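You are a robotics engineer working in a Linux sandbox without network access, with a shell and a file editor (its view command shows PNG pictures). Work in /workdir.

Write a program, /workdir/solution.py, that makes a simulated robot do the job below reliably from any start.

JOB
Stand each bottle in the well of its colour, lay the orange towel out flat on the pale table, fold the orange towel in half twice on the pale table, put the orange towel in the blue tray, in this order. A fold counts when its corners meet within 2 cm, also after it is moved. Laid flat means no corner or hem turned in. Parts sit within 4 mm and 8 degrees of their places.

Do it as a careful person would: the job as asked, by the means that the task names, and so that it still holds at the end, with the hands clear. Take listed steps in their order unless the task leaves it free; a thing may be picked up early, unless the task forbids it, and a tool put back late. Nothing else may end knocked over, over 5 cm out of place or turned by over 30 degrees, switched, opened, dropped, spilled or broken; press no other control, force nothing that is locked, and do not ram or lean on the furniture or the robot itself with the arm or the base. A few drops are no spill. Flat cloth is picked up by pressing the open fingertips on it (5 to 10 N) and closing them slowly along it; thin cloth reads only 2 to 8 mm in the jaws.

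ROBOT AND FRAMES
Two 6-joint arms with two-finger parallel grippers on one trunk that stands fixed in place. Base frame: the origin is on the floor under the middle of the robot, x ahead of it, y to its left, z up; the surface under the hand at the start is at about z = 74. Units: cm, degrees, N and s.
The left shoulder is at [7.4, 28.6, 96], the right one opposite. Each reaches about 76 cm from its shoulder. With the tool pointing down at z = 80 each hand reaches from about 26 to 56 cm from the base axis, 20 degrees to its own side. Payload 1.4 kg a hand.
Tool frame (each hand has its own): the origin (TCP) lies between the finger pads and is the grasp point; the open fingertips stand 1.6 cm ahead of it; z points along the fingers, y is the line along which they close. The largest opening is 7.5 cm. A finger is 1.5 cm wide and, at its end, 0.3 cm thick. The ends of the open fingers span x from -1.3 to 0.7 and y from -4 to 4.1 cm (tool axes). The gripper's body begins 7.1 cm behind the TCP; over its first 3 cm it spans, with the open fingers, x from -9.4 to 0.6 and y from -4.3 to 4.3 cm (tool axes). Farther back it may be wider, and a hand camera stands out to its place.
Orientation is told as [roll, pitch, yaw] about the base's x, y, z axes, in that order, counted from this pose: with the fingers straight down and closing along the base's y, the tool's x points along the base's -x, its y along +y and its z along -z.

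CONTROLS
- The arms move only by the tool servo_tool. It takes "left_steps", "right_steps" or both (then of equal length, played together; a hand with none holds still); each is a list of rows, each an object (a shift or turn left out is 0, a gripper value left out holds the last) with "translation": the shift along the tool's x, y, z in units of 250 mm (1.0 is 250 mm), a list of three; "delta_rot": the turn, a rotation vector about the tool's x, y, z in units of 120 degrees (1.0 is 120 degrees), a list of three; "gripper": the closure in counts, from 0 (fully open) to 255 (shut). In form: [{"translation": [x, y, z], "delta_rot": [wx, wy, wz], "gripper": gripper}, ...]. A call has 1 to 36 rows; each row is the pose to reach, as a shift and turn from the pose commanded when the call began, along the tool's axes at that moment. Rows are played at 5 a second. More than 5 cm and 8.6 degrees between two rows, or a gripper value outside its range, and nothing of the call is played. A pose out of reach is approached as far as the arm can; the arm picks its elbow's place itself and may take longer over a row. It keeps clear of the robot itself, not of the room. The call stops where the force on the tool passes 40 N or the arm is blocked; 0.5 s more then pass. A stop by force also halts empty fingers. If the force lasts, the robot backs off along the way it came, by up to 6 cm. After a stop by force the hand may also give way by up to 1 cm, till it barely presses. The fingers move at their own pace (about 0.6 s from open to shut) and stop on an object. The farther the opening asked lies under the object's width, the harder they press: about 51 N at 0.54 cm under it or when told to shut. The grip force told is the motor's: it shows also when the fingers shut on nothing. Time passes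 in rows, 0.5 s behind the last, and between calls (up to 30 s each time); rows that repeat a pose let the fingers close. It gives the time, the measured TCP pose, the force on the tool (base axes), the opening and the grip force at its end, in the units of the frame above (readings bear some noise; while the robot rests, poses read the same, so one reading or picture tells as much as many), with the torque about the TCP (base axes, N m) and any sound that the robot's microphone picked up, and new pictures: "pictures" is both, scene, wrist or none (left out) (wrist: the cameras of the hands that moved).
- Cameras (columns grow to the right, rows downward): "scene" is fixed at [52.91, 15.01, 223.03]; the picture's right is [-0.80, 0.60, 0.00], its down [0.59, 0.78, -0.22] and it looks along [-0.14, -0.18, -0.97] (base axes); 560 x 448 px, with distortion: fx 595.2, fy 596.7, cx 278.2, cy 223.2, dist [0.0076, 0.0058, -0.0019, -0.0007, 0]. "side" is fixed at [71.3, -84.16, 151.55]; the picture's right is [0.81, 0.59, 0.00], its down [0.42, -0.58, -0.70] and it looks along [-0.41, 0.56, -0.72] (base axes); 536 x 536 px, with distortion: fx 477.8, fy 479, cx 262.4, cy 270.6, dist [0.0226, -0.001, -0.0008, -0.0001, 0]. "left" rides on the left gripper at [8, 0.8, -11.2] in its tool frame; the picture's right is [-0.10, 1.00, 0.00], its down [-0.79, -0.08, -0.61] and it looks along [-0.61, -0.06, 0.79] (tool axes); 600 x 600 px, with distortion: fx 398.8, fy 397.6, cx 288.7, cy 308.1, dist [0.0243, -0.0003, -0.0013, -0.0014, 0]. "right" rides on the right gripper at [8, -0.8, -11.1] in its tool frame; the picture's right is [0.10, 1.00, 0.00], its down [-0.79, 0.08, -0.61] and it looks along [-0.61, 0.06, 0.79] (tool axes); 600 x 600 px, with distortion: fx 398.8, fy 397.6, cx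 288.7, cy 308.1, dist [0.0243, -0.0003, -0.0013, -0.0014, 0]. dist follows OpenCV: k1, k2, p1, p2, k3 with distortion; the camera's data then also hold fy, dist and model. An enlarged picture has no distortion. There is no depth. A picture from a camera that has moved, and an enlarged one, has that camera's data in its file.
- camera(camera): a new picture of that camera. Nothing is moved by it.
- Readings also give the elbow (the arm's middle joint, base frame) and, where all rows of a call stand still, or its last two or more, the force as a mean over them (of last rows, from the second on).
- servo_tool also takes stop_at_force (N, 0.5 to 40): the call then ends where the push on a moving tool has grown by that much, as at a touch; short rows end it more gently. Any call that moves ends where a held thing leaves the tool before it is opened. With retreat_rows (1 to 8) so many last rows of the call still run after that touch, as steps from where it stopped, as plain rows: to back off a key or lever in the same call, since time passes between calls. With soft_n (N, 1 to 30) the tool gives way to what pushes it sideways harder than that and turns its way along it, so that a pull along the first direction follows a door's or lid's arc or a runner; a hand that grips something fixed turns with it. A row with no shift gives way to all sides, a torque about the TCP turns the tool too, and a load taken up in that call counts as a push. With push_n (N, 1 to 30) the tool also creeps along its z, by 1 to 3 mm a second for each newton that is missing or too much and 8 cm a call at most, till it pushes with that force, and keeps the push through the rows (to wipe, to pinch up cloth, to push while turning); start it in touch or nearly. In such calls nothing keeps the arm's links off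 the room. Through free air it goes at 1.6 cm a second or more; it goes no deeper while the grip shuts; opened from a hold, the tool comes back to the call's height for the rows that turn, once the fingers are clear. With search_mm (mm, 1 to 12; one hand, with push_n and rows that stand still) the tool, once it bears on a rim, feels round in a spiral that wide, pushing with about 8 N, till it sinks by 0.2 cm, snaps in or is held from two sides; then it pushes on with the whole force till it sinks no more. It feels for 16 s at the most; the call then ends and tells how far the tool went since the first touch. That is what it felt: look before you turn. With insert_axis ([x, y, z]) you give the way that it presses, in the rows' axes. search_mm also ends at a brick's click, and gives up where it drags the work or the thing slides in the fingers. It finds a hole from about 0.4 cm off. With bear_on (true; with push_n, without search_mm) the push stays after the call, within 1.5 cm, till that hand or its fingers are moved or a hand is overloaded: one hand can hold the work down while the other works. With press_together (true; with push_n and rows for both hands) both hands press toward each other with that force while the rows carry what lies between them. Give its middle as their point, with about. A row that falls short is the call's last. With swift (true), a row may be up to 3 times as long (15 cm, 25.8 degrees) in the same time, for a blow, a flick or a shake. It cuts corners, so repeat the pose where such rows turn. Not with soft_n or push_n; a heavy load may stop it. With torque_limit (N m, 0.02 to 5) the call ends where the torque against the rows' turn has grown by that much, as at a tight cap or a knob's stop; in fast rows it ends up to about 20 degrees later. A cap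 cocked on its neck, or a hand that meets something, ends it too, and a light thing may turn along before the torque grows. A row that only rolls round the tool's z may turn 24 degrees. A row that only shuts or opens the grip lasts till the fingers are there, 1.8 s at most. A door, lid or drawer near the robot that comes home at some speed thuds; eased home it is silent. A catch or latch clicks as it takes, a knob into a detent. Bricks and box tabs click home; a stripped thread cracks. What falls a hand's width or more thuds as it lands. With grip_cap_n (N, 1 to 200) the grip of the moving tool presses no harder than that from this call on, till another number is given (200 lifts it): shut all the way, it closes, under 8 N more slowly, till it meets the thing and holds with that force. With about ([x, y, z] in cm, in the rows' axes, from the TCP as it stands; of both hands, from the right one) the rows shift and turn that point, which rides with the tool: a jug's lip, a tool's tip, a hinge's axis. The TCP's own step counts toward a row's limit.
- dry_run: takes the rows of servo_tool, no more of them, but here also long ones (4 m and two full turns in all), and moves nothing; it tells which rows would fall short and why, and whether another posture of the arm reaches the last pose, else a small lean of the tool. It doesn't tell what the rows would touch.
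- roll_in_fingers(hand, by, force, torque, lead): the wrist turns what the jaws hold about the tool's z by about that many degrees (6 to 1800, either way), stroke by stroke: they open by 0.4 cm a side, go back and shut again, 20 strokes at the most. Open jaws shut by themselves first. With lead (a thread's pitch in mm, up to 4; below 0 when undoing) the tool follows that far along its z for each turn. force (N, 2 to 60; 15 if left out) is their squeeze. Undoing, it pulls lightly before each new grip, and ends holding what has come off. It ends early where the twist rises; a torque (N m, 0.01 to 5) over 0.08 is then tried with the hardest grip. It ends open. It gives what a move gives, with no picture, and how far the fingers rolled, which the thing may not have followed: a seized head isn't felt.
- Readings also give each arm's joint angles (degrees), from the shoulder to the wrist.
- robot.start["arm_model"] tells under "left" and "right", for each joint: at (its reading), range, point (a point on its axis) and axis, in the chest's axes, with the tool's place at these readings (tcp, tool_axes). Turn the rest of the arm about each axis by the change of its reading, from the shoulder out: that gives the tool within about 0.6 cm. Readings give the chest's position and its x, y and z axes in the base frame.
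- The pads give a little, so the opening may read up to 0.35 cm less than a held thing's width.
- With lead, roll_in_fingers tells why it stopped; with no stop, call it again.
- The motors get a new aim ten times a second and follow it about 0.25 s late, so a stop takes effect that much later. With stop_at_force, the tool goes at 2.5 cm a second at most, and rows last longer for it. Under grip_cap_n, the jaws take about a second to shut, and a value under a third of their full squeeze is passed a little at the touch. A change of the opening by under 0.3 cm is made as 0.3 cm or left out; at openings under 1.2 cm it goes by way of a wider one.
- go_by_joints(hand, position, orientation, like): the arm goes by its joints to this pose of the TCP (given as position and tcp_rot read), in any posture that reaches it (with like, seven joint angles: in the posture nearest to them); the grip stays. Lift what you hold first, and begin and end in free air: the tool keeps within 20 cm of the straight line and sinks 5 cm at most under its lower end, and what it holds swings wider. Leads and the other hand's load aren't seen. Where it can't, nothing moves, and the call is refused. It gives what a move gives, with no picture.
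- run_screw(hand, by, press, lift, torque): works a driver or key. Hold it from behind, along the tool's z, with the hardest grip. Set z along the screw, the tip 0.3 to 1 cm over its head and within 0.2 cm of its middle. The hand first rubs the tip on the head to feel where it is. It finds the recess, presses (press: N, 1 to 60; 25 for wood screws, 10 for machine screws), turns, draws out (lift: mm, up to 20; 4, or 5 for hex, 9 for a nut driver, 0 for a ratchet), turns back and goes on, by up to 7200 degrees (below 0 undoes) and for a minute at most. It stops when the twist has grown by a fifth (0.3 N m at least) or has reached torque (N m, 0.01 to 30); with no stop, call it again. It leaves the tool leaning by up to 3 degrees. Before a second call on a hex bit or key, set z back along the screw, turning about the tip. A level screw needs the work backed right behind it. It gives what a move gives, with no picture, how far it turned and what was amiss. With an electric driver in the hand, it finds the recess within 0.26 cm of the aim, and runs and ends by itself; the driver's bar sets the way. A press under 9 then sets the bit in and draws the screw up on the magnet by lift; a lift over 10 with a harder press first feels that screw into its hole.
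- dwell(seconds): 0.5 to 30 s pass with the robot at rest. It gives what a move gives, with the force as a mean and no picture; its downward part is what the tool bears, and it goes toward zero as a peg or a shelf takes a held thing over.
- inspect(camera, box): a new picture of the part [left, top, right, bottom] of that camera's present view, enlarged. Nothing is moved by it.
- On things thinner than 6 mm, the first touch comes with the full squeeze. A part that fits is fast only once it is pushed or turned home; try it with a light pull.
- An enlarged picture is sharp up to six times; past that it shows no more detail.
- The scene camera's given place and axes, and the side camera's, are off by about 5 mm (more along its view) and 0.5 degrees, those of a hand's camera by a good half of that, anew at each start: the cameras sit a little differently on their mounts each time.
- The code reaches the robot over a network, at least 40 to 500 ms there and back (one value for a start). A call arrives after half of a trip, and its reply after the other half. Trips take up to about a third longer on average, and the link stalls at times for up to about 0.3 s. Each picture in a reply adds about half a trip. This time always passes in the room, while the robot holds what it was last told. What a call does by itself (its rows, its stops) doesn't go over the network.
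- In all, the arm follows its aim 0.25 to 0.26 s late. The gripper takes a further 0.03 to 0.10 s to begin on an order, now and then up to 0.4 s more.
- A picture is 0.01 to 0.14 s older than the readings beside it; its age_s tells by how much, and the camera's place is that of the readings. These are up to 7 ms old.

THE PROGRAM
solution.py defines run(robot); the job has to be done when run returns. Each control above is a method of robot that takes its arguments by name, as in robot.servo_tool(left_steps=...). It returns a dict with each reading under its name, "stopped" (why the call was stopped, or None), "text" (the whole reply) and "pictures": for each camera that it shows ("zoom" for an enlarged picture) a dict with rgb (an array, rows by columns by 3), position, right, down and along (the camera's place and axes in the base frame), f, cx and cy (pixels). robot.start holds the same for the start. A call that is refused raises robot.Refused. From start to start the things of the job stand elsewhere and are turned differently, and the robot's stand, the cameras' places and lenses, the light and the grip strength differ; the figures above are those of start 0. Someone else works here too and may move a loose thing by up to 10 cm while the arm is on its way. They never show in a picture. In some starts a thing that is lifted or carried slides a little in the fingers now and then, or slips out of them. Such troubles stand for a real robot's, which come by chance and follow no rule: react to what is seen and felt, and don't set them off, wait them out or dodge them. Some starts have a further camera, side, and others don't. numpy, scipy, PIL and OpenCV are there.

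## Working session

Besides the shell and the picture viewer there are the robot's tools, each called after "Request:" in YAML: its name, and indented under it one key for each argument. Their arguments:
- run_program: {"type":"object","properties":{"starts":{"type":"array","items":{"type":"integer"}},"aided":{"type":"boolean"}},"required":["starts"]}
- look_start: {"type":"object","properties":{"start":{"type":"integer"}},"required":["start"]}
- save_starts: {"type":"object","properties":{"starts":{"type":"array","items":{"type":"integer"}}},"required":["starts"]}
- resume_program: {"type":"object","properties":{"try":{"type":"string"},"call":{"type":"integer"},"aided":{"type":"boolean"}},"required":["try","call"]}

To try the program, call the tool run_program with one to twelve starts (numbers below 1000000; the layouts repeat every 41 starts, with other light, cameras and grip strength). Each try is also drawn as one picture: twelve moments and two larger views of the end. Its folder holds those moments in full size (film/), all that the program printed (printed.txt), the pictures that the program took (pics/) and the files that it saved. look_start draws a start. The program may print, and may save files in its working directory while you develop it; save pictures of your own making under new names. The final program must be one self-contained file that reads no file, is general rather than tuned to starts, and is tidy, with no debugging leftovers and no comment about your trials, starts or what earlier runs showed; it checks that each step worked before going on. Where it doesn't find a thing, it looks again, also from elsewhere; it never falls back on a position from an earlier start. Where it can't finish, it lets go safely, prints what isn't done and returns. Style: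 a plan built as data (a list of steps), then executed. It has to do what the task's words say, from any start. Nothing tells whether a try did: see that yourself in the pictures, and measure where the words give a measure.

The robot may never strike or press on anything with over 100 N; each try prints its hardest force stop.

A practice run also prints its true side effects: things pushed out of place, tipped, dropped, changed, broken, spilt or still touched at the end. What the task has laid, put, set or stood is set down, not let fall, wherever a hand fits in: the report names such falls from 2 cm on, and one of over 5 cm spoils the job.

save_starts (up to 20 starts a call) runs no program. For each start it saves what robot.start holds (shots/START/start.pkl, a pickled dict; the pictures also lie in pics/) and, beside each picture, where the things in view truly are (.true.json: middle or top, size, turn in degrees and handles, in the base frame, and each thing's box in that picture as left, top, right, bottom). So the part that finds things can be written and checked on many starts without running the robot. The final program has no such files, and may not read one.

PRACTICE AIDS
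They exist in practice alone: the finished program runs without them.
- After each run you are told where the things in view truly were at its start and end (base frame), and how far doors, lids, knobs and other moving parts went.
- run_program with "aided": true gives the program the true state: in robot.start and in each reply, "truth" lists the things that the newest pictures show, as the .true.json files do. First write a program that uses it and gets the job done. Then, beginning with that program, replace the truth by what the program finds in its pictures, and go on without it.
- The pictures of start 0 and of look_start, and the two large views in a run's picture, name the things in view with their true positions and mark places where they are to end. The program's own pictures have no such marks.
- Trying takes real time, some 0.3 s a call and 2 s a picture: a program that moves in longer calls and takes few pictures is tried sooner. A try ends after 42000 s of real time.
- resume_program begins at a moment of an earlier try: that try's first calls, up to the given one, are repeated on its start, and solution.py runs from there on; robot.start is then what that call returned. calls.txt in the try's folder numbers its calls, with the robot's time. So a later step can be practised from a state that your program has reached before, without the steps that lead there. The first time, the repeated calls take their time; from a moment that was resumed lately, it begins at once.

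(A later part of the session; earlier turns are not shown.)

```bash
cd /workdir; mkdir -p dev viz; cat > dev/common.py <<'E'
import pickle,json,glob,os,numpy as np,cv2
def load(s): return pickle.load(open(f'/workdir/shots/{s}/start.pkl','rb'))
def truth(s):
    T={}
    for f in glob.glob(f'/workdir/shots/{s}/pics/*.true.json'):
        for t in json.load(open(f))['things']: T[t['name']]=t
    return T
def montage(ims,cols,path,labels=None,size=None):
    ims=[np.ascontiguousarray(i) for i in ims]
    if size: ims=[cv2.resize(i,(int(i.shape[1]*size/max(i.shape[:2])),int(i.shape[0]*size/max(i.shape[:2]))),interpolation=cv2.INTER_AREA) for i in ims]
    h=max(i.shape[0] for i in ims);w=max(i.shape[1] for i in ims)
    rows=(len(ims)+cols-1)//cols
    M=np.zeros((rows*h,cols*w,3),np.uint8)
    for k,i in enumerate(ims):
        i=i.copy()
        if labels: cv2.putText(i,str(labels[k]),(5,20),0,0.6,(255,255,0),2)
        M[k//cols*h:k//cols*h+i.shape[0],k%cols*w:k%cols*w+i.shape[1]]=i
    cv2.imwrite(path,M[:,:,::-1])
E
cat > dev/a.py <<'E'
from common import *
for s in range(30):
    T=truth(s);d=load(s)
    print('==',s,list(d['pictures']),d['pictures']['scene']['position'],d['pictures']['scene']['f'],d['pictures']['scene']['rgb'].shape,d['chest position'],d['left_position'],d['right_position'])
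    for n,t in sorted(T.items()):
        if n=='towel tray':continue
        print('   ',n,t.get('centre',t.get('top')),t.get('size'),t.get('yaw'),t.get('tilt'),t.get('lies_open',''))
for k in range(0,30,6):
    montage([load(s)['pictures']['scene']['rgb'] for s in range(k,k+6)],3,f'/workdir/viz/sc{k}.jpg',list(range(k,k+6)))
E
cd dev; python3 a.py
```

```text
== 0 ['scene', 'right', 'left', 'side'] [ 52.91  15.01 223.03] 595.2 (448, 560, 3) [0.01, -0.01, 96.01] [27.0, 3.67, 97.38] [32.33, -22.62, 103.06]
    blue tray [32.7, -45.9, 75.7] [24.0, 33.0, 3.5] -67.0 0 
    blue treatment bottle [32.5, 32.6, 78.9] [2.9, 2.9, 8.0] 27.0 0 
    green treatment bottle [20.4, 13.5, 75.4] [2.9, 2.9, 8.0] 95.0 90 
    orange towel [33.4, -22.4, 76.4] None None None 0.28
    pale table [50.0, -29.2, 74.0] [156.5, 78.4] 90.0 None 
    purple treatment bottle [28.6, 22.1, 78.9] [2.9, 2.9, 8.0] -88.0 0 
    red treatment bottle [20.2, 16.4, 75.4] [2.9, 2.9, 8.0] -82.0 90 
    small project board [34.1, 22.2, 74.4] [26.0, 19.0, 0.9] -88.0 0 
    white bottle holder [39.1, 22.4, 76.3] [24.4, 5.6, 2.8] -88.0 0 
    yellow treatment bottle [28.9, 11.7, 78.9] [2.9, 2.9, 8.0] -88.0 0 
== 1 ['scene', 'right', 'left', 'side'] [ 53.78   0.97 228.19] 595.2 (448, 560, 3) [-0.01, -0.02, 95.99] [26.25, 7.39, 99.52] [27.16, -19.43, 102.98]
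    blue treatment bottle [33.1, 31.7, 78.9] [2.9, 2.9, 8.0] -95.0 0 
    green treatment bottle [22.5, 14.3, 75.4] [2.9, 2.9, 8.0] -95.0 90 
    orange towel [45.4, -12.2, 76.6] None None None 0.23
    pale table [55.0, -29.2, 74.0] [156.5, 78.4] 90.0 None 
    purple treatment bottle [23.4, 23.0, 75.4] [2.9, 2.9, 8.0] -79.0 90 
    red treatment bottle [32.7, 26.5, 78.9] [2.9, 2.9, 8.0] -95.0 0 
    small project board [37.7, 20.8, 74.4] [26.0, 19.0, 0.9] -95.0 0 
    white bottle holder [42.2, 18.8, 76.3] [24.4, 5.6, 2.8] 99.0 0 
    yellow treatment bottle [32.4, 14.5, 78.9] [2.9, 2.9, 8.0] 77.0 0 
== 2 ['scene', 'right', 'left', 'side'] [ 58.25  17.69 191.26] 458.5 (448, 560, 3) [0.01, 0.01, 95.99] [29.06, 41.67, 97.16] [33.61, -20.73, 97.4]
    blue tray [39.4, -49.1, 75.7] [24.0, 33.0, 3.5] -108.0 0 
    blue treatment bottle [24.8, 32.8, 75.4] [2.9, 2.9, 8.0] -86.0 90 
    green treatment bottle [37.7, 18.7, 78.9] [2.9, 2.9, 8.0] -87.0 0 
    orange towel [39.8, -19.7, 76.1] None None None 0.3
    pale table [55.0, -29.2, 74.0] [156.5, 78.4] 90.0 None 
    purple treatment bottle [25.3, 23.3, 75.4] [2.9, 2.9, 8.0] -92.0 90 
    red treatment bottle [44.6, 33.3, 78.9] [2.9, 2.9, 8.0] -111.0 0 
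    small project board [39.7, 21.2, 74.4] [26.0, 19.0, 0.9] -86.0 0 
    white bottle holder [46.1, 17.3, 76.3] [24.4, 5.6, 2.8] -96.0 0 
    yellow treatment bottle [38.3, 9.1, 78.9] [2.9, 2.9, 8.0] 84.0 0 
== 3 ['scene', 'right', 'left', 'side'] [ 47.99  -4.32 198.41] 422.0 (448, 560, 3) [0.02, -0.0, 96.0] [27.24, 3.2, 97.39] [32.05, -22.93, 100.67]
    blue tray [47.6, -54.4, 75.7] [24.0, 33.0, 3.5] -116.0 0 
    blue treatment bottle [28.3, 33.6, 75.4] [2.9, 2.9, 8.0] -8.0 90 
    green treatment bottle [36.4, 7.2, 78.9] [2.9, 2.9, 8.0] 128.0 0 
    orange towel [38.9, -24.3, 76.2] None None None 0.29
    pale table [55.0, -34.3, 74.0] [156.5, 78.4] 90.0 None 
    purple treatment bottle [42.7, 7.7, 78.9] [2.9, 2.9, 8.0] 132.0 0 
    red treatment bottle [30.5, 21.4, 78.9] [2.9, 2.9, 8.0] -98.0 0 
    small project board [35.2, 15.5, 74.4] [26.0, 19.0, 0.9] -98.0 0 
    white bottle holder [40.6, 24.0, 76.3] [24.4, 5.6, 2.8] -78.0 0 
    yellow treatment bottle [28.9, 14.8, 78.9] [2.9, 2.9, 8.0] 100.0 0 
== 4 ['scene', 'right', 'left', 'side'] [ 27.2  -24.5  200.89] 390.1 (448, 560, 3) [0.0, -0.02, 96.01] [28.68, 42.73, 97.15] [28.53, -17.33, 102.94]
    blue treatment bottle [37.3, 33.7, 78.9] [2.9, 2.9, 8.0] 178.0 0 
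    green treatment bottle [30.7, 33.8, 78.9] [2.9, 2.9, 8.0] -176.0 0 
    orange towel [48.8, -18.5, 76.2] None None None 0.3
    pale table [55.0, -29.2, 74.0] [156.5, 78.4] 90.0 None 
    purple treatment bottle [25.0, 21.0, 75.4] [2.9, 2.9, 8.0] -89.0 90 
    red treatment bottle [38.7, 18.8, 78.9] [2.9, 2.9, 8.0] 2.0 0 
    small project board [39.4, 22.0, 74.4] [26.0, 19.0, 0.9] -88.0 0 
    white bottle holder [44.4, 22.1, 76.3] [24.4, 5.6, 2.8] -88.0 0 
    yellow treatment bottle [25.8, 12.1, 75.4] [2.9, 2.9, 8.0] -90.0 90 
== 5 ['scene', 'right', 'left', 'side'] [ 50.89 -45.43 222.38] 546.0 (448, 560, 3) [-0.0, 0.01, 96.0] [28.43, 42.67, 97.24] [32.04, -23.09, 100.28]
    blue tray [40.7, -42.1, 75.7] [24.0, 33.0, 3.5] -84.0 0 
    blue treatment bottle [29.0, 34.2, 78.9] [2.9, 2.9, 8.0] 99.0 0 
    green treatment bottle [37.3, 15.7, 78.9] [2.9, 2.9, 8.0] -4.0 0 
    orange towel [43.9, -14.3, 76.3] None None None 0.29
    pale table [55.0, -29.2, 74.0] [156.5, 78.4] 90.0 None 
    purple treatment bottle [32.3, 5.8, 75.4] [2.9, 2.9, 8.0] 1.0 90 
    red treatment bottle [22.9, 27.0, 75.4] [2.9, 2.9, 8.0] -88.0 90 
    small project board [38.2, 22.9, 74.4] [26.0, 19.0, 0.9] -89.0 0 
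    white bottle holder [46.7, 17.2, 76.3] [24.4, 5.6, 2.8] 84.0 0 
    yellow treatment bottle [23.8, 18.9, 75.4] [2.9, 2.9, 8.0] 87.0 90 
== 6 ['scene', 'right', 'left', 'side'] [ 71.25  14.46 193.07] 467.7 (448, 560, 3) [0.01, 0.01, 96.0] [25.41, 47.17, 97.45] [30.06, -14.67, 97.42]
    blue tray [45.7, -39.9, 75.7] [24.0, 33.0, 3.5] -110.0 0 
    blue treatment bottle [36.1, 49.4, 75.5] [2.9, 2.9, 8.0] 172.0 90 
    green treatment bottle [36.6, 36.8, 78.9] [2.9, 2.9, 8.0] 87.0 0 
    orange towel [46.3, -8.6, 76.3] None None None 0.27
    pale table [55.0, -19.2, 74.0] [156.5, 78.4] 90.0 None 
    purple treatment bottle [44.2, 42.6, 78.9] [2.9, 2.9, 8.0] 178.0 0 
    red treatment bottle [37.2, 43.8, 78.9] [2.9, 2.9, 8.0] -112.0 0 
    small project board [40.7, 32.0, 74.4] [26.0, 19.0, 0.9] -87.0 0 
    white bottle holder [46.3, 24.2, 76.3] [24.4, 5.6, 2.8] 96.0 0 
    yellow treatment bottle [35.8, 21.3, 78.9] [2.9, 2.9, 8.0] -87.0 0 
== 7 ['scene', 'right', 'left', 'side'] [ 69.5  -25.58 188.85] 461.4 (448, 560, 3) [0.02, 0.01, 96.0] [31.08, 12.08, 97.44] [30.75, -12.92, 97.42]
    blue tray [38.4, -48.6, 75.7] [24.0, 33.0, 3.5] -89.0 0 
    blue treatment bottle [23.2, 35.1, 75.4] [2.9, 2.9, 8.0] -89.0 90 
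    green treatment bottle [45.7, 15.0, 78.9] [2.9, 2.9, 8.0] -13.0 0 
    orange towel [42.6, -12.8, 76.1] None None None 0.3
    pale table [55.0, -29.2, 74.0] [156.5, 78.4] 90.0 None 
    purple treatment bottle [34.3, 10.3, 78.9] [2.9, 2.9, 8.0] -41.0 0 
    red treatment bottle [32.0, 28.0, 78.9] [2.9, 2.9, 8.0] -87.0 0 
    small project board [37.8, 23.1, 74.4] [26.0, 19.0, 0.9] -87.0 0 
    white bottle holder [42.7, 35.1, 76.3] [24.4, 5.6, 2.8] -106.0 0 
    yellow treatment bottle [23.2, 19.1, 75.4] [2.9, 2.9, 8.0] 93.0 90 
== 8 ['scene', 'right', 'left', 'side'] [ 48.32  28.55 219.55] 595.2 (448, 560, 3) [-0.0, -0.02, 95.99] [31.12, 11.82, 97.43] [28.79, -16.96, 102.32]
    blue tray [39.1, -41.8, 75.7] [24.0, 33.0, 3.5] -73.0 0 
    blue treatment bottle [37.6, 31.4, 78.9] [2.9, 2.9, 8.0] -88.0 0 
    green treatment bottle [36.2, 22.9, 78.9] [2.9, 2.9, 8.0] 105.0 0 
    orange towel [44.4, -10.0, 76.3] None None None 0.28
    pale table [55.0, -29.2, 74.0] [156.5, 78.4] 90.0 None 
    purple treatment bottle [23.5, 23.7, 75.4] [2.9, 2.9, 8.0] 92.0 90 
    red treatment bottle [35.4, 15.6, 78.9] [2.9, 2.9, 8.0] -86.0 0 
    small project board [37.0, 21.6, 74.4] [26.0, 19.0, 0.9] -96.0 0 
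    white bottle holder [43.4, 14.4, 76.3] [24.4, 5.6, 2.8] -99.0 0 
    yellow treatment bottle [29.0, 16.8, 78.9] [2.9, 2.9, 8.0] -7.0 0 
== 9 ['scene', 'right', 'left', 'side'] [ 76.89  -0.87 222.36] 593.8 (448, 560, 3) [0.01, 0.01, 96.0] [27.43, 0.11, 97.34] [32.83, -30.69, 99.72]
    blue tray [37.1, -58.0, 75.7] [24.0, 33.0, 3.5] -65.0 0 
    blue treatment bottle [25.7, 20.1, 78.9] [2.9, 2.9, 8.0] -21.0 0 
    green treatment bottle [29.6, 11.1, 78.9] [2.9, 2.9, 8.0] -88.0 0 
    orange towel [32.2, -23.2, 76.2] None None None 0.29
    pale table [50.0, -34.3, 74.0] [156.5, 78.4] 90.0 None 
    purple treatment bottle [31.0, 19.9, 78.9] [2.9, 2.9, 8.0] 99.0 0 
    red treatment bottle [20.6, 8.6, 75.4] [2.9, 2.9, 8.0] 91.0 90 
    small project board [34.9, 16.5, 74.4] [26.0, 19.0, 0.9] -88.0 0 
    white bottle holder [39.9, 16.7, 76.3] [24.4, 5.6, 2.8] -88.0 0 
    yellow treatment bottle [30.8, 3.9, 78.9] [2.9, 2.9, 8.0] 156.0 0 
== 10 ['scene', 'right', 'left', 'side'] [ 73.58 -23.34 190.38] 503.6 (448, 560, 3) [0.0, 0.01, 95.99] [26.94, 4.75, 100.07] [31.06, -24.37, 99.78]
    blue tray [43.9, -53.8, 75.7] [24.0, 33.0, 3.5] -79.0 0 
    blue treatment bottle [33.8, 26.9, 78.9] [2.9, 2.9, 8.0] -10.0 0 
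    green treatment bottle [37.9, 16.4, 78.9] [2.9, 2.9, 8.0] -61.0 0 
    orange towel [37.0, -18.4, 76.3] None None None 0.3
    pale table [55.0, -29.2, 74.0] [156.5, 78.4] 90.0 None 
    purple treatment bottle [26.3, 31.7, 75.4] [2.9, 2.9, 8.0] -89.0 90 
    red treatment bottle [39.5, 25.5, 78.9] [2.9, 2.9, 8.0] -164.0 0 
    small project board [40.3, 24.2, 74.4] [26.0, 19.0, 0.9] -90.0 0 
    white bottle holder [45.3, 24.2, 76.3] [24.4, 5.6, 2.8] -90.0 0 
    yellow treatment bottle [26.3, 10.6, 75.5] [2.9, 2.9, 8.0] 97.0 90 
== 11 ['scene', 'right', 'left', 'side'] [ 44.64   9.82 196.66] 453.0 (448, 560, 3) [0.01, -0.01, 95.99] [28.94, 42.14, 97.3] [28.62, -17.24, 100.6]
    blue treatment bottle [31.6, 30.8, 78.9] [2.9, 2.9, 8.0] 25.0 0 
    green treatment bottle [28.9, 15.6, 78.9] [2.9, 2.9, 8.0] -141.0 0 
    orange towel [38.7, -17.5, 76.5] None None None 0.23
    pale table [55.0, -29.2, 74.0] [156.5, 78.4] 90.0 None 
    purple treatment bottle [36.7, 17.8, 78.9] [2.9, 2.9, 8.0] 15.0 0 
    red treatment bottle [30.2, 23.9, 78.9] [2.9, 2.9, 8.0] 21.0 0 
    small project board [37.6, 19.1, 74.4] [26.0, 19.0, 0.9] -87.0 0 
    white bottle holder [42.6, 19.4, 76.3] [24.4, 5.6, 2.8] -87.0 0 
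    yellow treatment bottle [32.7, 8.4, 78.9] [2.9, 2.9, 8.0] -87.0 0 
== 12 ['scene', 'right', 'left', 'side'] [ 64.62  -1.2  190.16] 432.5 (448, 560, 3) [-0.0, 0.02, 95.98] [28.65, 42.36, 97.18] [31.71, -23.52, 97.31]
    blue tray [37.3, -43.7, 75.7] [24.0, 33.0, 3.5] -111.0 0 
    blue treatment bottle [35.8, 36.8, 75.4] [2.9, 2.9, 8.0] -174.0 90 
    green treatment bottle [34.0, 14.2, 78.9] [2.9, 2.9, 8.0] -92.0 0 
    orange towel [43.6, -19.0, 76.2] None None None 0.29
    pale table [55.0, -29.2, 74.0] [156.5, 78.4] 90.0 None 
    purple treatment bottle [34.2, 19.4, 78.9] [2.9, 2.9, 8.0] -92.0 0 
    red treatment bottle [25.9, 32.1, 75.4] [2.9, 2.9, 8.0] -93.0 90 
    small project board [39.7, 19.2, 74.4] [26.0, 19.0, 0.9] -92.0 0 
    white bottle holder [44.7, 19.0, 76.3] [24.4, 5.6, 2.8] -92.0 0 
    yellow treatment bottle [33.8, 9.0, 78.9] [2.9, 2.9, 8.0] -92.0 0 
== 13 ['scene', 'right', 'left', 'side'] [ 41.52 -18.45 194.96] 410.6 (448, 560, 3) [0.0, 0.01, 95.99] [28.45, 42.82, 101.01] [27.57, -18.89, 103.27]
    blue tray [39.0, -45.3, 75.7] [24.0, 33.0, 3.5] -96.0 0 
    blue treatment bottle [24.7, 17.2, 75.4] [2.9, 2.9, 8.0] 82.0 90 
    green treatment bottle [34.6, 20.2, 78.9] [2.9, 2.9, 8.0] -92.0 0 
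    orange towel [43.4, -13.8, 76.3] None None None 0.3
    pale table [55.0, -29.2, 74.0] [156.5, 78.4] 90.0 None 
    purple treatment bottle [23.6, 27.2, 75.4] [2.9, 2.9, 8.0] 89.0 90 
    red treatment bottle [29.8, 32.6, 78.9] [2.9, 2.9, 8.0] 13.0 0 
    small project board [38.4, 20.5, 74.4] [26.0, 19.0, 0.9] -91.0 0 
    white bottle holder [43.4, 20.4, 76.3] [24.4, 5.6, 2.8] -91.0 0 
    yellow treatment bottle [37.7, 25.5, 78.9] [2.9, 2.9, 8.0] -84.0 0 
== 14 ['scene', 'right', 'left', 'side'] [ 66.34  11.01 216.35] 595.2 (448, 560, 3) [-0.01, -0.01, 96.0] [26.53, 6.66, 97.32] [29.49, -15.69, 97.32]
    blue tray [36.6, -40.0, 75.7] [24.0, 33.0, 3.5] -95.0 0 
    blue treatment bottle [31.6, 30.2, 78.9] [2.9, 2.9, 8.0] -87.0 0 
    green treatment bottle [32.3, 14.6, 78.9] [2.9, 2.9, 8.0] -87.0 0 
    orange towel [45.4, -13.8, 76.1] None None None 0.29
    pale table [55.0, -29.2, 74.0] [156.5, 78.4] 90.0 None 
    purple treatment bottle [29.1, 19.8, 78.9] [2.9, 2.9, 8.0] 142.0 0 
    red treatment bottle [31.8, 25.0, 78.9] [2.9, 2.9, 8.0] -87.0 0 
    small project board [37.6, 20.1, 74.4] [26.0, 19.0, 0.9] -87.0 0 
    white bottle holder [42.6, 20.4, 76.3] [24.4, 5.6, 2.8] -87.0 0 
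    yellow treatment bottle [29.8, 9.0, 78.9] [2.9, 2.9, 8.0] 96.0 0 
== 15 ['scene', 'right', 'left', 'side'] [ 73.4   -4.99 224.68] 595.2 (448, 560, 3) [0.0, 0.01, 96.0] [26.88, 4.81, 97.42] [29.29, -15.99, 97.39]
    blue tray [34.3, -48.1, 75.7] [24.0, 33.0, 3.5] -88.0 0 
    blue treatment bottle [31.8, 39.8, 75.4] [2.9, 2.9, 8.0] -173.0 90 
    green treatment bottle [35.0, 17.8, 78.9] [2.9, 2.9, 8.0] -83.0 0 
    orange towel [39.9, -19.7, 76.3] None None None 0.29
    pale table [55.0, -29.2, 74.0] [156.5, 78.4] 90.0 None 
    purple treatment bottle [34.4, 22.9, 78.9] [2.9, 2.9, 8.0] -83.0 0 
    red treatment bottle [25.7, 13.6, 75.5] [2.9, 2.9, 8.0] -94.0 90 
    small project board [39.8, 23.6, 74.4] [26.0, 19.0, 0.9] -83.0 0 
    white bottle holder [42.5, 35.0, 76.3] [24.4, 5.6, 2.8] 80.0 0 
    yellow treatment bottle [45.4, 19.7, 78.9] [2.9, 2.9, 8.0] 87.0 0 
== 16 ['scene', 'right', 'left', 'side'] [ 74.49  -3.2  189.45] 444.0 (448, 560, 3) [-0.01, 0.01, 95.99] [25.4, 9.89, 102.81] [30.55, -13.5, 97.32]
    blue treatment bottle [36.9, 38.2, 78.9] [2.9, 2.9, 8.0] 95.0 0 
    green treatment bottle [24.9, 21.9, 75.4] [2.9, 2.9, 8.0] 84.0 90 
    orange towel [43.4, -6.2, 76.3] None None None 0.29
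    pale table [55.0, -24.2, 74.0] [156.5, 78.4] 90.0 None 
    purple treatment bottle [25.0, 33.1, 75.4] [2.9, 2.9, 8.0] -97.0 90 
    red treatment bottle [35.9, 27.7, 78.9] [2.9, 2.9, 8.0] -109.0 0 
    small project board [39.5, 28.2, 74.4] [26.0, 19.0, 0.9] -96.0 0 
    white bottle holder [44.4, 27.6, 76.3] [24.4, 5.6, 2.8] -96.0 0 
    yellow treatment bottle [36.0, 11.4, 75.4] [2.9, 2.9, 8.0] -6.0 90 
== 17 ['scene', 'right', 'left', 'side'] [ 46.35   3.62 200.49] 479.4 (448, 560, 3) [-0.0, 0.0, 96.01] [25.47, 9.83, 100.7] [25.41, -10.04, 101.61]
    blue treatment bottle [32.2, 48.5, 75.4] [2.9, 2.9, 8.0] 169.0 90 
    green treatment bottle [24.3, 21.9, 78.9] [2.9, 2.9, 8.0] 172.0 0 
    orange towel [38.1, -8.9, 76.2] None None None 0.29
    pale table [50.0, -19.2, 74.0] [156.5, 78.4] 90.0 None 
    purple treatment bottle [19.5, 37.9, 75.4] [2.9, 2.9, 8.0] 79.0 90 
    red treatment bottle [19.8, 45.7, 75.4] [2.9, 2.9, 8.0] -104.0 90 
    small project board [32.6, 30.0, 74.4] [26.0, 19.0, 0.9] -98.0 0 
    white bottle holder [37.5, 29.3, 76.3] [24.4, 5.6, 2.8] -98.0 0 
    yellow treatment bottle [31.6, 28.9, 78.9] [2.9, 2.9, 8.0] 94.0 0 
== 18 ['scene', 'right', 'left', 'side'] [ -3.64 -15.75 194.  ] 524.6 (448, 560, 3) [-0.01, -0.01, 96.01] [26.61, 5.93, 97.46] [30.74, -24.93, 97.41]
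    blue tray [40.9, -53.8, 75.7] [24.0, 33.0, 3.5] -99.0 0 
    blue treatment bottle [22.1, 35.2, 75.4] [2.9, 2.9, 8.0] 6.0 90 
    green treatment bottle [19.3, 13.7, 75.4] [2.9, 2.9, 8.0] 92.0 90 
    orange towel [40.0, -17.4, 76.2] None None None 0.31
    pale table [50.0, -34.2, 74.0] [156.5, 78.4] 90.0 None 
    purple treatment bottle [26.7, 24.6, 78.9] [2.9, 2.9, 8.0] 30.0 0 
    red treatment bottle [28.4, 10.5, 78.9] [2.9, 2.9, 8.0] 60.0 0 
    small project board [32.7, 17.7, 74.4] [26.0, 19.0, 0.9] -88.0 0 
    white bottle holder [35.8, 23.0, 76.3] [24.4, 5.6, 2.8] 87.0 0 
    yellow treatment bottle [27.0, 4.9, 78.9] [2.9, 2.9, 8.0] -140.0 0 
== 19 ['scene', 'right', 'left', 'side'] [ 69.95   2.22 192.09] 465.1 (448, 560, 3) [0.0, 0.01, 96.01] [24.88, 47.46, 97.21] [31.45, -11.15, 97.41]
    blue tray [43.2, -41.8, 75.7] [24.0, 33.0, 3.5] -107.0 0 
    blue treatment bottle [28.0, 43.0, 78.9] [2.9, 2.9, 8.0] -161.0 0 
    green treatment bottle [32.4, 27.6, 78.9] [2.9, 2.9, 8.0] -84.0 0 
    orange towel [39.2, -9.4, 76.1] None None None 0.31
    pale table [55.0, -19.2, 74.0] [156.5, 78.4] 90.0 None 
    purple treatment bottle [31.9, 32.7, 78.9] [2.9, 2.9, 8.0] -84.0 0 
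    red treatment bottle [31.3, 37.9, 78.9] [2.9, 2.9, 8.0] -84.0 0 
    small project board [37.3, 33.3, 74.4] [26.0, 19.0, 0.9] -84.0 0 
    white bottle holder [39.9, 35.4, 76.3] [24.4, 5.6, 2.8] 110.0 0 
    yellow treatment bottle [33.0, 22.4, 78.9] [2.9, 2.9, 8.0] -84.0 0 
== 20 ['scene', 'right', 'left', 'side'] [ 52.63 -12.8  226.06] 595.2 (448, 560, 3) [-0.01, -0.01, 95.99] [25.76, 8.95, 101.15] [33.83, -20.26, 97.41]
    blue tray [39.7, -42.5, 75.7] [24.0, 33.0, 3.5] -90.0 0 
    blue treatment bottle [31.4, 37.1, 78.9] [2.9, 2.9, 8.0] 108.0 0 
    green treatment bottle [31.8, 24.8, 78.9] [2.9, 2.9, 8.0] -128.0 0 
    orange towel [39.6, -14.1, 76.1] None None None 0.29
    pale table [50.0, -24.3, 74.0] [156.5, 78.4] 90.0 None 
    purple treatment bottle [21.1, 29.8, 75.4] [2.9, 2.9, 8.0] 79.0 90 
    red treatment bottle [31.9, 30.8, 78.9] [2.9, 2.9, 8.0] -135.0 0 
    small project board [34.4, 27.4, 74.4] [26.0, 19.0, 0.9] -97.0 0 
    white bottle holder [41.0, 15.8, 76.3] [24.4, 5.6, 2.8] -105.0 0 
    yellow treatment bottle [29.3, 10.1, 75.4] [2.9, 2.9, 8.0] 173.0 90 
== 21 ['scene', 'right', 'left', 'side'] [ 59.54 -11.08 192.02] 494.8 (448, 560, 3) [0.0, -0.01, 96.0] [26.9, 4.78, 97.41] [30.34, -14.08, 99.65]
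    blue tray [35.7, -43.8, 75.7] [24.0, 33.0, 3.5] -78.0 0 
    blue treatment bottle [40.1, 8.4, 75.4] [2.9, 2.9, 8.0] -177.0 90 
    green treatment bottle [22.6, 25.5, 75.4] [2.9, 2.9, 8.0] -90.0 90 
    orange towel [36.3, -16.3, 76.1] None None None 0.32
    pale table [55.0, -29.2, 74.0] [156.5, 78.4] 90.0 None 
    purple treatment bottle [34.3, 29.0, 78.9] [2.9, 2.9, 8.0] 178.0 0 
    red treatment bottle [23.2, 28.5, 75.4] [2.9, 2.9, 8.0] -87.0 90 
    small project board [38.0, 25.3, 74.4] [26.0, 19.0, 0.9] -88.0 0 
    white bottle holder [41.9, 33.9, 76.3] [24.4, 5.6, 2.8] -77.0 0 
    yellow treatment bottle [28.6, 7.5, 75.5] [2.9, 2.9, 8.0] 178.0 90 
== 22 ['scene', 'right', 'left', 'side'] [ 64.92  30.24 227.66] 560.3 (448, 560, 3) [0.0, 0.0, 96.02] [25.98, 8.19, 102.0] [33.87, -20.34, 97.41]
    blue tray [44.6, -51.5, 75.7] [24.0, 33.0, 3.5] -110.0 0 
    blue treatment bottle [30.3, 32.9, 78.9] [2.9, 2.9, 8.0] 127.0 0 
    green treatment bottle [32.6, 8.0, 78.9] [2.9, 2.9, 8.0] -40.0 0 
    orange towel [42.7, -13.0, 76.3] None None None 0.27
    pale table [55.0, -29.2, 74.0] [156.5, 78.4] 90.0 None 
    purple treatment bottle [42.0, 14.0, 78.9] [2.9, 2.9, 8.0] -60.0 0 
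    red treatment bottle [23.6, 14.7, 75.4] [2.9, 2.9, 8.0] 90.0 90 
    small project board [37.1, 20.6, 74.4] [26.0, 19.0, 0.9] -90.0 0 
    white bottle holder [39.7, 33.8, 76.3] [24.4, 5.6, 2.8] 101.0 4 
    yellow treatment bottle [30.7, 22.9, 78.9] [2.9, 2.9, 8.0] 11.0 0 
== 23 ['scene', 'right', 'left', 'side'] [ 70.5   -8.21 187.36] 466.5 (448, 560, 3) [-0.01, -0.02, 96.01] [27.3, 1.98, 97.41] [36.07, -22.96, 97.4]
    blue tray [37.5, -57.2, 75.7] [24.0, 33.0, 3.5] -109.0 0 
    blue treatment bottle [34.3, 27.2, 78.9] [2.9, 2.9, 8.0] 164.0 0 
    green treatment bottle [24.0, 18.5, 75.4] [2.9, 2.9, 8.0] 84.0 90 
    orange towel [47.0, -17.9, 76.4] None None None 0.27
    pale table [55.0, -34.3, 74.0] [156.5, 78.4] 90.0 None 
    purple treatment bottle [35.2, 13.5, 78.9] [2.9, 2.9, 8.0] 137.0 0 
    red treatment bottle [23.3, 26.6, 75.4] [2.9, 2.9, 8.0] -91.0 90 
    small project board [37.8, 14.7, 74.4] [26.0, 19.0, 0.9] -94.0 0 
    white bottle holder [44.9, 12.0, 76.3] [24.4, 5.6, 2.8] 101.0 0 
    yellow treatment bottle [28.8, 11.3, 78.9] [2.9, 2.9, 8.0] 88.0 0 
== 24 ['scene', 'right', 'left', 'side'] [ 79.06 -26.37 222.06] 576.0 (448, 560, 3) [0.01, 0.01, 95.98] [28.82, 42.22, 99.48] [30.04, -15.36, 102.96]
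    blue tray [44.3, -46.4, 75.7] [24.0, 33.0, 3.5] -89.0 0 
    blue treatment bottle [24.8, 24.9, 75.4] [2.9, 2.9, 8.0] 87.0 90 
    green treatment bottle [46.9, 30.3, 78.9] [2.9, 2.9, 8.0] 97.0 0 
    orange towel [47.3, -17.3, 76.4] None None None 0.25
    pale table [55.0, -29.2, 74.0] [156.5, 78.4] 90.0 None 
    purple treatment bottle [34.8, 29.0, 78.9] [2.9, 2.9, 8.0] -81.0 0 
    red treatment bottle [30.2, 18.9, 78.9] [2.9, 2.9, 8.0] 81.0 0 
    small project board [38.8, 22.9, 74.4] [26.0, 19.0, 0.9] -93.0 0 
    white bottle holder [45.7, 13.1, 76.3] [24.4, 5.6, 2.8] 102.0 0 
    yellow treatment bottle [35.4, 34.4, 78.9] [2.9, 2.9, 8.0] -10.0 0 
== 25 ['scene', 'right', 'left', 'side'] [ 45.65  16.25 191.6 ] 419.5 (448, 560, 3) [0.0, -0.0, 95.99] [26.56, 6.41, 97.31] [29.94, -14.78, 97.3]
    blue tray [40.7, -44.9, 75.7] [24.0, 33.0, 3.5] -103.0 0 
    blue treatment bottle [21.0, 14.1, 75.4] [2.9, 2.9, 8.0] -83.0 90 
    green treatment bottle [30.5, 34.9, 78.9] [2.9, 2.9, 8.0] -8.0 0 
    orange towel [33.2, -14.8, 76.2] None None None 0.3
    pale table [50.0, -24.2, 74.0] [156.5, 78.4] 90.0 None 
    purple treatment bottle [20.4, 27.3, 75.4] [2.9, 2.9, 8.0] 93.0 90 
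    red treatment bottle [30.0, 25.8, 78.9] [2.9, 2.9, 8.0] 69.0 0 
    small project board [34.8, 26.1, 74.4] [26.0, 19.0, 0.9] -88.0 0 
    white bottle holder [39.8, 26.2, 76.3] [24.4, 5.6, 2.8] -88.0 0 
    yellow treatment bottle [32.0, 15.0, 78.9] [2.9, 2.9, 8.0] -72.0 0 
== 26 ['scene', 'right', 'left', 'side'] [ 45.34  -7.84 226.09] 595.2 (448, 560, 3) [0.0, -0.0, 96.01] [27.19, 2.24, 97.33] [28.17, -27.69, 102.52]
    blue tray [33.5, -46.2, 75.7] [24.0, 33.0, 3.5] -109.0 0 
    blue treatment bottle [27.1, 30.1, 78.9] [2.9, 2.9, 8.0] -87.0 0 
    green treatment bottle [19.2, 27.8, 75.4] [2.9, 2.9, 8.0] -87.0 90 
    orange towel [36.3, -28.0, 76.7] None None None 0.28
    pale table [50.0, -34.2, 74.0] [156.5, 78.4] 90.0 None 
    purple treatment bottle [29.5, 13.8, 78.9] [2.9, 2.9, 8.0] 177.0 0 
    red treatment bottle [27.2, 8.6, 78.9] [2.9, 2.9, 8.0] 5.0 0 
    small project board [33.1, 20.0, 74.4] [26.0, 19.0, 0.9] -87.0 0 
    white bottle holder [38.1, 20.2, 76.3] [24.4, 5.6, 2.8] -87.0 0 
    yellow treatment bottle [31.0, 19.7, 78.9] [2.9, 2.9, 8.0] -12.0 0 
== 27 ['scene', 'right', 'left', 'side'] [ 31.94  -7.74 198.71] 337.1 (448, 560, 3) [-0.01, -0.0, 96.0] [25.05, 47.99, 97.37] [26.44, -6.68, 97.41]
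    blue tray [37.2, -36.5, 75.7] [24.0, 33.0, 3.5] -114.0 0 
    blue treatment bottle [33.4, 50.6, 75.4] [2.9, 2.9, 8.0] 0.0 90 
    green treatment bottle [29.1, 31.2, 78.9] [2.9, 2.9, 8.0] 153.0 0 
    orange towel [41.8, -8.2, 76.1] None None None 0.29
    pale table [55.0, -19.2, 74.0] [156.5, 78.4] 90.0 None 
    purple treatment bottle [23.8, 46.1, 75.4] [2.9, 2.9, 8.0] 82.0 90 
    red treatment bottle [36.5, 35.4, 78.9] [2.9, 2.9, 8.0] -89.0 0 
    small project board [37.5, 32.0, 74.4] [26.0, 19.0, 0.9] -90.0 0 
    white bottle holder [44.4, 26.0, 76.3] [24.4, 5.6, 2.8] -80.0 0 
    yellow treatment bottle [31.9, 25.5, 78.9] [2.9, 2.9, 8.0] 109.0 0 
== 28 ['scene', 'right', 'left', 'side'] [ 64.2   12.84 185.02] 450.4 (448, 560, 3) [0.01, -0.01, 96.0] [26.02, 8.02, 99.94] [29.6, -15.46, 99.94]
    blue tray [35.6, -43.0, 75.7] [24.0, 33.0, 3.5] -82.0 0 
    blue treatment bottle [35.2, 26.3, 78.9] [2.9, 2.9, 8.0] 70.0 0 
    green treatment bottle [37.0, 8.6, 75.4] [2.9, 2.9, 8.0] 179.0 90 
    orange towel [45.8, -17.1, 76.2] None None None 0.29
    pale table [55.0, -29.2, 74.0] [156.5, 78.4] 90.0 None 
    purple treatment bottle [23.9, 28.3, 75.4] [2.9, 2.9, 8.0] 91.0 90 
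    red treatment bottle [36.8, 17.4, 78.9] [2.9, 2.9, 8.0] 18.0 0 
    small project board [37.8, 25.6, 74.4] [26.0, 19.0, 0.9] -91.0 0 
    white bottle holder [45.5, 28.4, 76.3] [24.4, 5.6, 2.8] -103.0 0 
    yellow treatment bottle [24.1, 16.4, 75.5] [2.9, 2.9, 8.0] 87.0 90 
== 29 ['scene', 'right', 'left', 'side'] [ 60.73 -22.15 187.52] 426.1 (448, 560, 3) [0.01, 0.0, 96.01] [24.9, 47.5, 97.26] [31.75, -10.42, 97.44]
    blue tray [37.3, -38.7, 75.7] [24.0, 33.0, 3.5] -84.0 0 
    blue treatment bottle [32.0, 42.4, 78.9] [2.9, 2.9, 8.0] -90.0 0 
    green treatment bottle [33.9, 37.0, 78.9] [2.9, 2.9, 8.0] 67.0 0 
    orange towel [41.2, -3.8, 76.1] None None None 0.3
    pale table [55.0, -19.2, 74.0] [156.5, 78.4] 90.0 None 
    purple treatment bottle [36.6, 44.2, 78.9] [2.9, 2.9, 8.0] -72.0 0 
    red treatment bottle [52.7, 34.8, 75.5] [2.9, 2.9, 8.0] 86.0 90 
    small project board [37.5, 32.0, 74.4] [26.0, 19.0, 0.9] -90.0 0 
    white bottle holder [39.5, 19.3, 76.3] [24.4, 5.6, 2.8] -97.0 0 
    yellow treatment bottle [23.2, 22.7, 75.4] [2.9, 2.9, 8.0] -89.0 90 
```

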